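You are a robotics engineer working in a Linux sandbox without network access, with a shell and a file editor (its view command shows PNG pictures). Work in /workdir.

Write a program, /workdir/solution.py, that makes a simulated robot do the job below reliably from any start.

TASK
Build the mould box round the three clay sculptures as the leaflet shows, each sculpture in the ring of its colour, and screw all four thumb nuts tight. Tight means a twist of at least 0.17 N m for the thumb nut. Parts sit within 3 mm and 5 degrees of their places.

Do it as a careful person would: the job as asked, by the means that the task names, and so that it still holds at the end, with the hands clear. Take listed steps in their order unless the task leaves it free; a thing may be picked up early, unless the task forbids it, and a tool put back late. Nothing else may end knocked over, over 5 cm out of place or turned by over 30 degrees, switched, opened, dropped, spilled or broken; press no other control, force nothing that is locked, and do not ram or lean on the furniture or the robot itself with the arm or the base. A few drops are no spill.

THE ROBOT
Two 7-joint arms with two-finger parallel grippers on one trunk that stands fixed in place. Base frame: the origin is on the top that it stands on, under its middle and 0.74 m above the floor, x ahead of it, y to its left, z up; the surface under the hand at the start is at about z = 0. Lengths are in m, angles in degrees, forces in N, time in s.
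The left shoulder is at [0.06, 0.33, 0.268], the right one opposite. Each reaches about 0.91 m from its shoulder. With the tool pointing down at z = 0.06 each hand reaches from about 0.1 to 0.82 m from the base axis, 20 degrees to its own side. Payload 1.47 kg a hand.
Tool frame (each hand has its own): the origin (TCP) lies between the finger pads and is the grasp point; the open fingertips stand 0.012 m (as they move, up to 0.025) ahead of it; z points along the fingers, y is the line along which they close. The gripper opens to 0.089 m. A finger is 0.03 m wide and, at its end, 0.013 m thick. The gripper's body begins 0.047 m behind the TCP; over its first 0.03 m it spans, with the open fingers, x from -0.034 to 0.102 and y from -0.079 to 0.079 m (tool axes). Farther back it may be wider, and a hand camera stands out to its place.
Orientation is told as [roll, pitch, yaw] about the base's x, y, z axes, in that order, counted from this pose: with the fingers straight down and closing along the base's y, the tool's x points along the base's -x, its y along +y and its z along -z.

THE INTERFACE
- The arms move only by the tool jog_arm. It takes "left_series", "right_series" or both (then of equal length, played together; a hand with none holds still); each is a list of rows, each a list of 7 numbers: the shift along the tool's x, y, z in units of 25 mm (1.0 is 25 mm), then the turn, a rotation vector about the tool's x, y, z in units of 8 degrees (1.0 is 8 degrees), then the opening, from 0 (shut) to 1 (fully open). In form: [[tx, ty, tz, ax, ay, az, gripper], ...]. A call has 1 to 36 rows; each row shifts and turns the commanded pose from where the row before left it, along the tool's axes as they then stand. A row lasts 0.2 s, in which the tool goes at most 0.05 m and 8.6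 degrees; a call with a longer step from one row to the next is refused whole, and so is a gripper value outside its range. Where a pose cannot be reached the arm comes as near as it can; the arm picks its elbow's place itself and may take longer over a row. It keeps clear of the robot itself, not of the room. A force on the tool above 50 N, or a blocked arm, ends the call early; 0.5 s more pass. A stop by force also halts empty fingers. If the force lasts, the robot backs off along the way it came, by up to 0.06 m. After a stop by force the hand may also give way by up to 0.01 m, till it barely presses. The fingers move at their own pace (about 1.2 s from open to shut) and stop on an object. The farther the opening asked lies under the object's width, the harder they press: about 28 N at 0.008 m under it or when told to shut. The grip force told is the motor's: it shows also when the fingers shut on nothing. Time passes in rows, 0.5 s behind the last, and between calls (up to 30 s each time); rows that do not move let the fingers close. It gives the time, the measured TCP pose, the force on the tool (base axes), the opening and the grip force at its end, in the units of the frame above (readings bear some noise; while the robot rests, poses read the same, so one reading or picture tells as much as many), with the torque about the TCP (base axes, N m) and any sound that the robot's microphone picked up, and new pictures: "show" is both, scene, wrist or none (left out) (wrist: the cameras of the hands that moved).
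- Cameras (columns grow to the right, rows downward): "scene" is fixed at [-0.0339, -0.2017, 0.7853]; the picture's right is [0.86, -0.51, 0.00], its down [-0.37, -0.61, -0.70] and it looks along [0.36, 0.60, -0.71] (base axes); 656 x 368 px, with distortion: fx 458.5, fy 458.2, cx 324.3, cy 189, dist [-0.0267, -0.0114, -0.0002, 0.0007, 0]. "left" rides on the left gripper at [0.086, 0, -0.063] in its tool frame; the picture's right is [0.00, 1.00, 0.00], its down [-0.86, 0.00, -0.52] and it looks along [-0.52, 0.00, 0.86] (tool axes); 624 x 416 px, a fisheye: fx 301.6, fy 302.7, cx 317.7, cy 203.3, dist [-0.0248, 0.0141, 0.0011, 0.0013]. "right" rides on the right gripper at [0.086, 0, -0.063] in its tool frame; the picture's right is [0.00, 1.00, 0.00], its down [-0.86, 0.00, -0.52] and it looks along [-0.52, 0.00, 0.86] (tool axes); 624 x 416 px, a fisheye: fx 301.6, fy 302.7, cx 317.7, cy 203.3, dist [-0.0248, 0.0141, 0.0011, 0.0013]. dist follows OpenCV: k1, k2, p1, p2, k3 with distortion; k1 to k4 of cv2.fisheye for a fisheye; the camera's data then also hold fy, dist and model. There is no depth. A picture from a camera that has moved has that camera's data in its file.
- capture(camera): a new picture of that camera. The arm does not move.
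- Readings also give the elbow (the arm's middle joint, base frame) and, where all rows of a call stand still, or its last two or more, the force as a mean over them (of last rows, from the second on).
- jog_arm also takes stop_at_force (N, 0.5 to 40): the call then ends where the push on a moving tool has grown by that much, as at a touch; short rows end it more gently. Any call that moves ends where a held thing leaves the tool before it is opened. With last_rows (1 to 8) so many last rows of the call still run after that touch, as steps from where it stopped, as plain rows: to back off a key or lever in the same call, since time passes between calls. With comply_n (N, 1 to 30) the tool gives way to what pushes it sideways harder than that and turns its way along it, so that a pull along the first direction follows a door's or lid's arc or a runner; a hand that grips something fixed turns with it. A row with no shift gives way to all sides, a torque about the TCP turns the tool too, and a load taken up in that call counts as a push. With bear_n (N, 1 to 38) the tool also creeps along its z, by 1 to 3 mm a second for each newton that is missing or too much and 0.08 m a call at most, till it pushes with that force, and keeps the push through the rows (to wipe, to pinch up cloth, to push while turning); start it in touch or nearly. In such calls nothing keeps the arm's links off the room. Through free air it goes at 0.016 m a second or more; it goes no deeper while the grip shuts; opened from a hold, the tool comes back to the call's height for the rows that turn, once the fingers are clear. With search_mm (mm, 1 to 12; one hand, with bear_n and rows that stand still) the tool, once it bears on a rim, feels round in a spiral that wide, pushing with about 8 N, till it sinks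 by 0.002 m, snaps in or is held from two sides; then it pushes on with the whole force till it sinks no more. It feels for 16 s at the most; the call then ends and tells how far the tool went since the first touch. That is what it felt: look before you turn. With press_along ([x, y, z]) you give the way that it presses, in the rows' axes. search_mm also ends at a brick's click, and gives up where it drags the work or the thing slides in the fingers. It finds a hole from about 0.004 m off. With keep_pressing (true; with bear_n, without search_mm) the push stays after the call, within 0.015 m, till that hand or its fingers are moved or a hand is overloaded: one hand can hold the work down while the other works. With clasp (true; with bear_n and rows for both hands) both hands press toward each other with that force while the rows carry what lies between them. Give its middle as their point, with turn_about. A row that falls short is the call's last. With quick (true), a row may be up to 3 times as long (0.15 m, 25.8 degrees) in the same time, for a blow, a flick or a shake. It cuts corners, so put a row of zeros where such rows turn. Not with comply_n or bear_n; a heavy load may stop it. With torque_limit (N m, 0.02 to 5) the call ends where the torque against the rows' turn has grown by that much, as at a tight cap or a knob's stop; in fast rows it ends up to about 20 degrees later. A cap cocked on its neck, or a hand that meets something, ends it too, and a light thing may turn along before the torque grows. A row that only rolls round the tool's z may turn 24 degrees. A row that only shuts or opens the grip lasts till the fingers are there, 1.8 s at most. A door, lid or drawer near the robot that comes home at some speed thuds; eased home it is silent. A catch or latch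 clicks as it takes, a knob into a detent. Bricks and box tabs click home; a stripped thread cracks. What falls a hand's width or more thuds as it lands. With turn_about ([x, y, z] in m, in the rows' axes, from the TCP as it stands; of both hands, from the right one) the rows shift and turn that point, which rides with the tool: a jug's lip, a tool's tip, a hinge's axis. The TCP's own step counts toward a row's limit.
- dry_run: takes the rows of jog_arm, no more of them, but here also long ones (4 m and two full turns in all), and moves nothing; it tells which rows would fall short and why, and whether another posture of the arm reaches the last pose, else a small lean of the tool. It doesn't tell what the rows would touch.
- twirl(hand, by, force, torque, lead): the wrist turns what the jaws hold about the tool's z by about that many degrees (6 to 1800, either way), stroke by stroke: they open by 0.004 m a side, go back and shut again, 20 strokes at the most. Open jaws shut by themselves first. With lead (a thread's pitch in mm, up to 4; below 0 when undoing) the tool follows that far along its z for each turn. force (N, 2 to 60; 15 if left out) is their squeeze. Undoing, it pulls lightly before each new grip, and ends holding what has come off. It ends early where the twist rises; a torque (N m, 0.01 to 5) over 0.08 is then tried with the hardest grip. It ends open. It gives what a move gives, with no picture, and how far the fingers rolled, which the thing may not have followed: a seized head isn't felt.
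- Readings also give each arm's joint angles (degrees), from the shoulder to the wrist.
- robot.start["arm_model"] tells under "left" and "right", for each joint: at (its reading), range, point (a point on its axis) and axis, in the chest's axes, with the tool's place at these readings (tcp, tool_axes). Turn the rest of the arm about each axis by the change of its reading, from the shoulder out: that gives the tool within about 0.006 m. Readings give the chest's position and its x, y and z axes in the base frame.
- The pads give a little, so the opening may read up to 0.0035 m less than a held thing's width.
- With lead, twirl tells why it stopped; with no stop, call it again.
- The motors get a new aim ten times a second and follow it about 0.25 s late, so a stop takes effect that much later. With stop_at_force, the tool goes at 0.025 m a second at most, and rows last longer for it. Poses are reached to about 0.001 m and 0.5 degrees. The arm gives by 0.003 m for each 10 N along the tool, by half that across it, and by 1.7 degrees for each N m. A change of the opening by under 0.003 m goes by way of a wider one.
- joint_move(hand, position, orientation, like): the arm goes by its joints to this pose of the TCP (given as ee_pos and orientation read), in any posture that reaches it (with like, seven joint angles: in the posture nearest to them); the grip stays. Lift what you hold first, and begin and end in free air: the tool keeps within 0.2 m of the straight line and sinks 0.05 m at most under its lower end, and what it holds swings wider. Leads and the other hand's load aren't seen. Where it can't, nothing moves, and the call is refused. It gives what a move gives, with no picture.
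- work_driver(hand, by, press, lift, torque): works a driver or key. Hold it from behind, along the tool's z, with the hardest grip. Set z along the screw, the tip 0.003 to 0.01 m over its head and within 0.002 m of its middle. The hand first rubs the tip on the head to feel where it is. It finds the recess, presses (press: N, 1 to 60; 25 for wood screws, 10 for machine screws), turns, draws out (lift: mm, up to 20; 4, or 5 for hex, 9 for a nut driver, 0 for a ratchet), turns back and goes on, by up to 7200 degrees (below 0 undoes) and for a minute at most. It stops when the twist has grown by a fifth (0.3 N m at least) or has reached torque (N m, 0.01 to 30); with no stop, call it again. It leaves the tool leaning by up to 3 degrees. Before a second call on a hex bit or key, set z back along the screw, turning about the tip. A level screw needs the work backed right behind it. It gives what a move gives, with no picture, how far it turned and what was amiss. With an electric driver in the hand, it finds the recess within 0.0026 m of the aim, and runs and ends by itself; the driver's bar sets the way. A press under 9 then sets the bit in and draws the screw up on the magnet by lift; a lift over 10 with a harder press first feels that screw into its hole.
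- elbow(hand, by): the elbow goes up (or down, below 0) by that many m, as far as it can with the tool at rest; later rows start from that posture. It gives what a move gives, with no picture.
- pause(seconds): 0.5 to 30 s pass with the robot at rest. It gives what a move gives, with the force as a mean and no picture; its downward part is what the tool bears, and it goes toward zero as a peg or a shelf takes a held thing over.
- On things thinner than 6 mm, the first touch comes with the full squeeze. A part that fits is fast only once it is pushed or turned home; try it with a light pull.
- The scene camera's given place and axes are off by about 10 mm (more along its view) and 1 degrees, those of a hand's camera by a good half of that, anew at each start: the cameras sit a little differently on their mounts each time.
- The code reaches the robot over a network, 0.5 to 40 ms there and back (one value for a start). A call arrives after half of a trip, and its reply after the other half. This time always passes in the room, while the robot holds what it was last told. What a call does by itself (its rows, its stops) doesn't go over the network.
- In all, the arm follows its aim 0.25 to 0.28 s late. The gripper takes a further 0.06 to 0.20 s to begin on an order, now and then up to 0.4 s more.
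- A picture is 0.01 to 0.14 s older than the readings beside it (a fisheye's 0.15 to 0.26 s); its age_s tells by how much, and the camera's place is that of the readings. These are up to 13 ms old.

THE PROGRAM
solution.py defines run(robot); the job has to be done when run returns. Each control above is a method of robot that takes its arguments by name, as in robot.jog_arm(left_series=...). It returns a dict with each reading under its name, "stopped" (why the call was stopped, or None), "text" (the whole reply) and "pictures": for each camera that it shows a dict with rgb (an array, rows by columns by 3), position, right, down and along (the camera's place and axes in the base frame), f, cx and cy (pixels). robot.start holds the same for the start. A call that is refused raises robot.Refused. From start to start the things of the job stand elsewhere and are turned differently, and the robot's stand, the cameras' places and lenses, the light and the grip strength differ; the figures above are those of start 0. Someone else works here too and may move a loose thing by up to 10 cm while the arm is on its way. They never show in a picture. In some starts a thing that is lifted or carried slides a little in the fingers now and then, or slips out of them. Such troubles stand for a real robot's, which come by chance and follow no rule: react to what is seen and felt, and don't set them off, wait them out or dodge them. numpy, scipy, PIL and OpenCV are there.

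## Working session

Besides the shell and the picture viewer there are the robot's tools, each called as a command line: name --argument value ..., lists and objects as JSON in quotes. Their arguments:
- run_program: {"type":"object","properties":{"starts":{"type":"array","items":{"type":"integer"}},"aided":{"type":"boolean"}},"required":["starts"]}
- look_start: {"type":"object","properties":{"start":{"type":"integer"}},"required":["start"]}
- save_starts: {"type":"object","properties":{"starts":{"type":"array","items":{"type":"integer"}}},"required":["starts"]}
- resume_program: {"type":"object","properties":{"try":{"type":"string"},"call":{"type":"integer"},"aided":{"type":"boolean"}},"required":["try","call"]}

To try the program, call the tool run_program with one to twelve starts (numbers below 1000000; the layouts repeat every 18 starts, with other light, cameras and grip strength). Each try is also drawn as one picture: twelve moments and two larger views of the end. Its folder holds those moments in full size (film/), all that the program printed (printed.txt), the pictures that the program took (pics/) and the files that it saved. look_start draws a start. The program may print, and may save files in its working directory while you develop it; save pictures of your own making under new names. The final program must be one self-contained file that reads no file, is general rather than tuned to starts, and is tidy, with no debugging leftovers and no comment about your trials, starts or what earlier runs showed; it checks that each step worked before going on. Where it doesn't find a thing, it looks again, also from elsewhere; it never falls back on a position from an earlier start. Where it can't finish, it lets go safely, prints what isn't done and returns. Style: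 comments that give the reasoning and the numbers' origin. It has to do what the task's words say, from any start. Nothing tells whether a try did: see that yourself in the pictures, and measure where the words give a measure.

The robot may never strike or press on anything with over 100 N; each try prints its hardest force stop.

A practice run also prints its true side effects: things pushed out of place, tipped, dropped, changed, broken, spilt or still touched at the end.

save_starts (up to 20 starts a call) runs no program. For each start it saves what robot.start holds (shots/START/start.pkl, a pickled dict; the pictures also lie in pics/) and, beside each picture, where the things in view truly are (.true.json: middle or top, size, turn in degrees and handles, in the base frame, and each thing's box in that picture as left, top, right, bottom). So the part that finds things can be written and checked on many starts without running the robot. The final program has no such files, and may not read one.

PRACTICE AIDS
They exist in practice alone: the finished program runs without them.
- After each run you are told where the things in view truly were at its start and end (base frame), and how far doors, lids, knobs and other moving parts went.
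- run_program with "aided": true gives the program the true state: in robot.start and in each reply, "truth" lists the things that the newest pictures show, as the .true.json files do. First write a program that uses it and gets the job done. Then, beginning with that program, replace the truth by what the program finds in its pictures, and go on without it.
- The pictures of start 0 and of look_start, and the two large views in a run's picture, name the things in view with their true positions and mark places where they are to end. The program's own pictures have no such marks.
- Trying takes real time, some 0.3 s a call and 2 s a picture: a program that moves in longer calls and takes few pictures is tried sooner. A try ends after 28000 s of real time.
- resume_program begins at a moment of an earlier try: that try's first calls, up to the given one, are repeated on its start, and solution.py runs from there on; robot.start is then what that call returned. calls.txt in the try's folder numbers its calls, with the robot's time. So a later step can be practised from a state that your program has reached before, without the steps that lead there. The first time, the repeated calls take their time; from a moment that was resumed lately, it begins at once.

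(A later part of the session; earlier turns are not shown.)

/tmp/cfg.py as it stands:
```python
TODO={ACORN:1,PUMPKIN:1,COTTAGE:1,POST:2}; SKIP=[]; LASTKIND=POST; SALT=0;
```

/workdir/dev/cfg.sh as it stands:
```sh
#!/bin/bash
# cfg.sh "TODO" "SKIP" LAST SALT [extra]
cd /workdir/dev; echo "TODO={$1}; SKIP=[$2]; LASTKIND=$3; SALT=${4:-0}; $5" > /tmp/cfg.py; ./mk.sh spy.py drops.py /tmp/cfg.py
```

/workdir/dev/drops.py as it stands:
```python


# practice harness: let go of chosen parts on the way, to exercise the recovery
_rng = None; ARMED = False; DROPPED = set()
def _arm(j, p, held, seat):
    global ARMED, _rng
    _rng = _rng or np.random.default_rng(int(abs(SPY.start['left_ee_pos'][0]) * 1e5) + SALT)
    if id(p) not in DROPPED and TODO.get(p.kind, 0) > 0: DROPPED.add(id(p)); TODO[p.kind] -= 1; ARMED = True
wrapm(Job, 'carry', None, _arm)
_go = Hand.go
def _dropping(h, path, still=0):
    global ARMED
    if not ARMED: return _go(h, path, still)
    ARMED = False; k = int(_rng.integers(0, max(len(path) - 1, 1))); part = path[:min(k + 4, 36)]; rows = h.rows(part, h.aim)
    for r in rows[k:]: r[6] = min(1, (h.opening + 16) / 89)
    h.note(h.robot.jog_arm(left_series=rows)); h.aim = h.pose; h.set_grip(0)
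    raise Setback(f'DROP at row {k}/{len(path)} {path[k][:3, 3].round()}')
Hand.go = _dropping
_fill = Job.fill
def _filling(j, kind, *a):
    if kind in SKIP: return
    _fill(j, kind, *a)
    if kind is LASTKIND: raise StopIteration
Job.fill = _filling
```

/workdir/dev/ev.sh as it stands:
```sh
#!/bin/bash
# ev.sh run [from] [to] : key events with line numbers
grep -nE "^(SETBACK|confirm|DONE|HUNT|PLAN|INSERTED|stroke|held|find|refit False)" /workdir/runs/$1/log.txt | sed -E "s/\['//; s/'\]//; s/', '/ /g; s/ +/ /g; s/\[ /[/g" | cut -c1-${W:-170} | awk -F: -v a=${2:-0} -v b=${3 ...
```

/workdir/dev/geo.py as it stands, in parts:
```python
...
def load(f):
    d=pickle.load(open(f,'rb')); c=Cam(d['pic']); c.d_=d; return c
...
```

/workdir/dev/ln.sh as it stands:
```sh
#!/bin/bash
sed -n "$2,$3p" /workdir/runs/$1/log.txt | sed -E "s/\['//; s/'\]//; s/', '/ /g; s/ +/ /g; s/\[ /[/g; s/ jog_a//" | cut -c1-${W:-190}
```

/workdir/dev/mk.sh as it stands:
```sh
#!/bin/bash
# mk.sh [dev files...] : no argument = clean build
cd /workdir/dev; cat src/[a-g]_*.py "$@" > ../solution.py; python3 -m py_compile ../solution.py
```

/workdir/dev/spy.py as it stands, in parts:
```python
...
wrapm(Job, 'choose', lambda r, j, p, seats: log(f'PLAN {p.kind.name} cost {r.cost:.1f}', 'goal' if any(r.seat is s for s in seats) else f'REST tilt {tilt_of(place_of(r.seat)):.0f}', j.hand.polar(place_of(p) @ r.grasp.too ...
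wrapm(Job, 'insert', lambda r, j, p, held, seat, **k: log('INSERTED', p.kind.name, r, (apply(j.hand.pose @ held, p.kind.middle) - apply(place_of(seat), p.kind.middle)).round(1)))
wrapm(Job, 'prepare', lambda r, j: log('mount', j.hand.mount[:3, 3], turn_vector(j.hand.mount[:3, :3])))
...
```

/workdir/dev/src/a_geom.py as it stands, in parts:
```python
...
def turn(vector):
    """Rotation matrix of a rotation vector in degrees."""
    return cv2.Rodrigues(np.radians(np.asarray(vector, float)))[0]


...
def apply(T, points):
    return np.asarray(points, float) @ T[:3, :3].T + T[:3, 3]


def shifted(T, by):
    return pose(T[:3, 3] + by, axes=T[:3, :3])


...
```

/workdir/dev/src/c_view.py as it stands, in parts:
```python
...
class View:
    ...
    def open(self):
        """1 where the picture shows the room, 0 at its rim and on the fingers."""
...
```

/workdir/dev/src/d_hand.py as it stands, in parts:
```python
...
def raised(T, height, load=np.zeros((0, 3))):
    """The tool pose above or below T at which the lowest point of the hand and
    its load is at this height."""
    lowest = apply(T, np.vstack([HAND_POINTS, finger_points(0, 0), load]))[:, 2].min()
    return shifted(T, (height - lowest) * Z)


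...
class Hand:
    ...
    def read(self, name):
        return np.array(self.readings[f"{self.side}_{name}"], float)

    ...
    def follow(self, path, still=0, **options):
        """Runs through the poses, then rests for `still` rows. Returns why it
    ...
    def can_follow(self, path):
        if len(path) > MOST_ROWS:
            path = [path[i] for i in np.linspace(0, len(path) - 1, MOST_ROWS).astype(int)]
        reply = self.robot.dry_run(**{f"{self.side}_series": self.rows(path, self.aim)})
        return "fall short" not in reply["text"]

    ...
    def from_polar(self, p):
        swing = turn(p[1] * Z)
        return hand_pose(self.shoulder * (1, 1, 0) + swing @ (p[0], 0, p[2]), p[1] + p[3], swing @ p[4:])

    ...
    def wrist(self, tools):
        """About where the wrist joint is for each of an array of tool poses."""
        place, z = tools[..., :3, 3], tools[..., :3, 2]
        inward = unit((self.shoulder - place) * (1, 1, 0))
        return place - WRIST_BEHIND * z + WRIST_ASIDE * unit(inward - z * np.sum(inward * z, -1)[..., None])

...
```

```bash
cd /workdir/dev; sed -i "s/lambda r, j, p, held, seat, \*\*k: log('INSERTED'/lambda r, j, p, held, seat, *a: log('INSERTED'/" spy.py; for s in 0 2 5; do W=150 ./ev.sh 017_start$s 23; done; ./cfg.sh "ACORN:1,PUMPKIN:1,COTTAGE:1,POST:2" "" POST 0
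```

```text
24:PLAN acorn cost 9.9 goal [219. -60. 31. -172. -1. 7. 0.] [235. 17. 45. -94. -7. 1. 0.]
39:SETBACK DROP at row 2/22 [169. 140. 180.]
54:HUNT True 0.62/24 0.69/35 0.65/26 0.81/31 acorn [305.6 173.9 15.4] yaw -11.2 tilt 93.0 | err [-13.4 76.9 2.4] yaw 173.0 tilt 90
67:refit False 0.29/165 acorn [305.7 174.5 15.4] yaw -11.6 tilt 93.0 | err [-13.3 77.5 2.4] yaw 173.0 tilt 90
70:confirm False 0.30/143 off [-0.2 -0.3 -6.6] acorn [285. 398. 33.1] yaw -92.0 tilt 0.0 | err [-34. 301. 20.1] yaw 173.0 tilt 90
71:HUNT True 0.90/262 0.38/239 0.90/263 0.38/239 acorn [318.8 97.2 13.8] yaw 172.7 tilt 91.0 | err [-0.2 0.2 0.8] yaw 173.0 tilt 90
72:PLAN acorn cost 35.8 REST tilt 30 [350. -42. 35. -55. -7. -4. 0.] [421. -78. 28. -252. -50. -17. 0.]
91:held 0.89/65 0.98/65 0.98/65 0.98/59 0.98/59 moved [0.5 -0.1 1.4] [0. 2.5 -0.1] acorn [124.5 -93.6 169.6] yaw -60.1 tilt 27.8 | err [-0.5 -0.6 0.6]
24:PLAN acorn cost 13.2 goal [216. -66. 28. -172. 0. 0. 0.] [233. 15. 42. -217. 0. 0. 0.]
37:SETBACK DROP at row 11/13 [321. 417. 177.]
52:HUNT True 0.75/57 0.93/61 0.72/57 0.97/63 acorn [314.3 416.8 33.1] yaw 2.6 tilt 0.0 | err [1.3 -0.2 0.1] yaw -63.0 tilt 0
68:confirm False 0.19/176 off [-0.2 0.1 -3.6] acorn [285.2 391. 33.1] yaw -96.6 tilt 0.0 | err [-27.8 -26. 0.1] yaw -63.0 tilt 0
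69:HUNT True 0.61/300 0.97/287 0.63/290 0.96/283 acorn [313.9 416.9 33.1] yaw -0.5 tilt 0.0 | err [0.9 -0.1 0.1] yaw -63.0 tilt 0
70:PLAN acorn cost 11.6 goal [268. 19. 42. -154. 0. 0. 0.] [233. 15. 42. -217. 0. 0. 0.]
88:held 1.00/55 0.98/55 0.98/55 0.98/55 0.98/55 moved [0.4 0. 0.6] [0. -0. 0.] acorn [284.7 390.2 168. ] yaw -66.5 tilt 0.1 | err [0.7 0.2 0. ] yaw -1
24:PLAN acorn cost 19.5 goal [142. -83. 33. -165. -4. 14. 0.] [213. 18. 47. -108. -14. 5. 0.]
37:SETBACK DROP at row 20/23 [326. 349. 183.]
52:HUNT True 0.96/72 0.53/76 0.96/72 0.58/74 acorn [379.6 326. 12.3] yaw 45.0 tilt 95.7 | err [-0.4 0. 0.3] yaw -116.0 tilt 97
68:confirm False 0.31/182 off [2.2 -0.4 -3.8] acorn [262.3 390.5 33.1] yaw -104.4 tilt 0.0 | err [-117.7 64.5 21.1] yaw -116.0 tilt 97
69:HUNT True 0.95/307 0.39/301 0.96/305 0.39/301 acorn [379.7 325.9 12.3] yaw 44.0 tilt 96.4 | err [-0.3 -0.1 0.3] yaw -116.0 tilt 97
70:PLAN acorn cost 21.9 REST tilt 60 [314. 0. 35. -46. -1. -1. 0.] [161. 79. 32. -139. -25. 28. 0.]
91:held 0.76/86 0.77/84 0.77/84 0.80/84 0.79/84 moved [-0.3 -0.1 -0.4] [0. -0. 0.] acorn [101.3 469.7 168.5] yaw 30.3 tilt 59.9 | err [0.3 -0.3 0.5] y
```

run_program --starts '[0,2,5]' --aided true

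```text
start 0: the program ran to its end; ended at 958 s after 550 calls; force stops 0; side effects: none; picture: runs/018_start0/film.png
truly, at the start (base frame, m): mould box base middle [0.265, 0.44, 0.057], turned -92.0 degrees; clay cottage middle [0.208, 0.282, 0.028], turned -103.0 degrees; clay pumpkin middle [0.102, 0.194, 0.017], turned -81.0 degrees; clay acorn middle [0.168, 0.142, 0.019], turned -71.0 degrees; corner post middle [0.447, 0.272, 0.048], turned -99.0 degrees; corner post middle [0.439, 0.221, 0.048], turned -99.0 degrees; corner post middle [0.431, 0.169, 0.048], turned -99.0 degrees; corner post middle [0.422, 0.118, 0.048], turned -99.0 degrees; short wall middle [0.113, 0.708, 0.045], turned -119.0 degrees; short wall middle [0.15, 0.688, 0.045], turned -119.0 degrees; long wall middle [0.187, 0.668, 0.045], turned -119.0 degrees; long wall middle [0.223, 0.648, 0.045], turned -119.0 degrees; clamp frame middle [0.428, 0.682, 0.018], turned -106.0 degrees; pouring funnel middle [0.312, 0.25, 0.039], turned -99.0 degrees; depth pin middle [0.299, 0.171, 0.031], turned -99.0 degrees; thumb nut middle [0.386, 0.288, 0.015], turned -99.0 degrees
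truly, at the end (base frame, m): mould box base middle [0.262, 0.441, 0.057], turned -91.0 degrees; clay cottage middle [0.208, 0.282, 0.028], turned -103.0 degrees; clay pumpkin middle [0.181, 0.145, 0.017], turned 157.0 degrees; clay acorn middle [0.117, -0.175, 0.012], turned 168.0 degrees; corner post middle [0.447, 0.272, 0.048], turned -99.0 degrees; corner post middle [0.439, 0.221, 0.048], turned -99.0 degrees; corner post middle [0.431, 0.169, 0.048], turned -99.0 degrees; corner post middle [0.422, 0.118, 0.048], turned -99.0 degrees; short wall middle [0.113, 0.708, 0.045], turned -119.0 degrees; short wall middle [0.15, 0.688, 0.045], turned -119.0 degrees; long wall middle [0.187, 0.668, 0.045], turned -119.0 degrees; long wall middle [0.223, 0.648, 0.045], turned -119.0 degrees; clamp frame middle [0.428, 0.682, 0.018], turned -106.0 degrees; pouring funnel middle [0.312, 0.25, 0.039], turned -99.0 degrees; depth pin middle [0.299, 0.171, 0.031], turned -99.0 degrees; thumb nut middle [0.386, 0.288, 0.015], turned -99.0 degrees
acorn: DROP at row 2/23 [169. 140. 180.]
acorn: the acorn is not seen to sit as it should
acorn: the acorn is not seen to sit as it should
pumpkin: DROP at row 1/14 [103. 189. 137.]
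pumpkin: the pumpkin is not seen to sit as it should
pumpkin: the fingers touched something above the pumpkin
pumpkin: the fingers touched something above the pumpkin
pumpkin: the fingers touched something above the pumpkin
pumpkin: the fingers touched something above the pumpkin
pumpkin: the fingers touched something above the pumpkin
pumpkin: stopped in row 11 (left hand): the arm was blocked (forearm on something outside); the commanded pose is now the measured one
pumpkin: the pumpkin is not seen to sit as it should
pumpkin: the pumpkin is not seen to sit as it should
pumpkin: stopped in row 15 (left hand): the arm was blocked (forearm on something outside); the commanded pose is now the measured one
Stopped, as the pumpkin could not be fitted. Not done: pumpkin, cottage, corner post, short wall, long wall, clamp frame, thumb nut, funnel, depth pin.

start 2: the program ran to its end; ended at 843 s after 478 calls; force stops 0; side effects: none; picture: runs/018_start2/film.png
truly, at the start (base frame, m): mould box base middle [0.268, 0.436, 0.057], turned -97.0 degrees; clay cottage middle [0.167, 0.279, 0.028], turned -82.0 degrees; clay pumpkin middle [0.117, 0.193, 0.017], turned -116.0 degrees; clay acorn middle [0.146, 0.133, 0.019], turned -104.0 degrees; corner post middle [0.403, 0.281, 0.048], turned -84.0 degrees; corner post middle [0.409, 0.23, 0.048], turned -84.0 degrees; corner post middle [0.415, 0.178, 0.048], turned -84.0 degrees; corner post middle [0.421, 0.126, 0.048], turned -84.0 degrees; short wall middle [0.187, 0.649, 0.045], turned -88.0 degrees; short wall middle [0.229, 0.65, 0.045], turned -88.0 degrees; long wall middle [0.271, 0.652, 0.045], turned -88.0 degrees; long wall middle [0.313, 0.653, 0.045], turned -88.0 degrees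; clamp frame middle [0.467, 0.68, 0.018], turned -104.0 degrees; pouring funnel middle [0.279, 0.224, 0.039], turned -84.0 degrees; depth pin middle [0.288, 0.145, 0.031], turned -84.0 degrees; thumb nut middle [0.34, 0.28, 0.015], turned -84.0 degrees
truly, at the end (base frame, m): mould box base middle [0.268, 0.438, 0.057], turned -98.0 degrees; clay cottage middle [0.167, 0.279, 0.028], turned -82.0 degrees; clay pumpkin middle [0.13, 0.018, 0.017], turned -161.0 degrees; clay acorn middle [0.284, 0.393, 0.033], turned -9.0 degrees; corner post middle [0.403, 0.282, 0.048], turned -83.0 degrees; corner post middle [0.42, 0.127, 0.048], turned -84.0 degrees; long wall middle [0.271, 0.652, 0.045], turned -88.0 degrees; long wall middle [0.313, 0.653, 0.045], turned -88.0 degrees; clamp frame middle [0.467, 0.68, 0.018], turned -104.0 degrees; pouring funnel middle [0.279, 0.225, 0.039], turned -85.0 degrees; thumb nut middle [0.34, 0.281, 0.015], turned -84.0 degrees; thumb nut middle [0.344, 0.233, 0.015], turned -84.0 degrees; thumb nut middle [0.358, 0.114, 0.015], turned -84.0 degrees; cottage door middle [0.21, 0.022, 0.025], turned -90.0 degrees; picket fence middle [0.25, 0.022, 0.021], turned -90.0 degrees; picket fence middle [0.29, 0.022, 0.021], turned -90.0 degrees
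acorn: DROP at row 11/13 [321. 417. 178.]
pumpkin: DROP at row 8/13 [276. 321. 181.]
pumpkin: the pumpkin is not seen to sit as it should
pumpkin: stopped in row 11 (left hand): the arm was blocked (forearm on something outside); the commanded pose is now the measured one
pumpkin: stopped in row 13 (left hand): the arm was blocked (forearm on something outside); the commanded pose is now the measured one
pumpkin: the grip on the pumpkin is 0 mm wide
pumpkin: the pumpkin is not where it was
pumpkin: stopped in row 4 (left hand): the arm was blocked (forearm on something outside); the commanded pose is now the measured one
Stopped, as the pumpkin could not be fitted. Not done: pumpkin, cottage, corner post, short wall, long wall, clamp frame, thumb nut, funnel, depth pin.

start 5: the program ran to its end; ended at 1555 s after 933 calls; force stops 0; side effects: none; picture: runs/018_start5/film.png
truly, at the start (base frame, m): mould box base middle [0.252, 0.437, 0.057], turned -105.0 degrees; clay cottage middle [0.137, 0.259, 0.028], turned -84.0 degrees; clay pumpkin middle [0.152, 0.192, 0.017], turned -91.0 degrees; clay acorn middle [0.075, 0.194, 0.019], turned -102.0 degrees; corner post middle [0.407, 0.277, 0.048], turned -86.0 degrees; corner post middle [0.411, 0.225, 0.048], turned -86.0 degrees; corner post middle [0.414, 0.173, 0.048], turned -86.0 degrees; corner post middle [0.418, 0.122, 0.048], turned -86.0 degrees; short wall middle [0.125, 0.672, 0.045], turned -73.0 degrees; short wall middle [0.165, 0.684, 0.045], turned -73.0 degrees; long wall middle [0.205, 0.696, 0.045], turned -73.0 degrees; long wall middle [0.246, 0.709, 0.045], turned -73.0 degrees; clamp frame middle [0.434, 0.708, 0.018], turned -57.0 degrees; pouring funnel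 middle [0.281, 0.225, 0.039], turned -86.0 degrees; depth pin middle [0.286, 0.145, 0.031], turned -86.0 degrees; thumb nut middle [0.344, 0.279, 0.015], turned -86.0 degrees
truly, at the end (base frame, m): mould box base middle [0.252, 0.437, 0.057], turned -105.0 degrees; clay cottage middle [0.264, 0.473, 0.042], turned -159.0 degrees; clay pumpkin middle [0.229, 0.426, 0.031], turned -46.0 degrees; clay acorn middle [0.263, 0.39, 0.033], turned 146.0 degrees; corner post middle [0.284, 0.348, 0.054], turned 165.0 degrees; corner post middle [0.323, 0.499, 0.054], turned -105.0 degrees; corner post middle [0.221, 0.525, 0.054], turned -104.0 degrees; corner post middle [0.182, 0.374, 0.054], turned -15.0 degrees; short wall middle [0.125, 0.672, 0.045], turned -73.0 degrees; short wall middle [0.165, 0.684, 0.045], turned -73.0 degrees; long wall middle [0.205, 0.696, 0.045], turned -73.0 degrees; long wall middle [0.246, 0.709, 0.045], turned -73.0 degrees; clamp frame middle [0.434, 0.708, 0.018], turned -57.0 degrees; pouring funnel middle [0.281, 0.225, 0.039], turned -86.0 degrees; depth pin middle [0.286, 0.145, 0.031], turned -86.0 degrees; thumb nut middle [0.348, 0.223, 0.015], turned -86.0 degrees
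acorn: DROP at row 20/23 [326. 349. 183.]
acorn: the acorn is not seen to sit as it should
acorn: the acorn is not seen to sit as it should
acorn: the acorn is not seen to sit as it should
acorn: the acorn is not seen to sit as it should
acorn: the acorn is not seen to sit as it should
pumpkin: DROP at row 4/12 [231. 200. 184.]
pumpkin: the pumpkin is not seen to sit as it should
pumpkin: the pumpkin is not seen to sit as it should
cottage: DROP at row 1/7 [140. 256. 148.]
cottage: the cottage is not seen to sit as it should
corner post: DROP at row 4/9 [390. 364. 225.]
corner post: DROP at row 4/11 [407. 305. 226.]
test over
```

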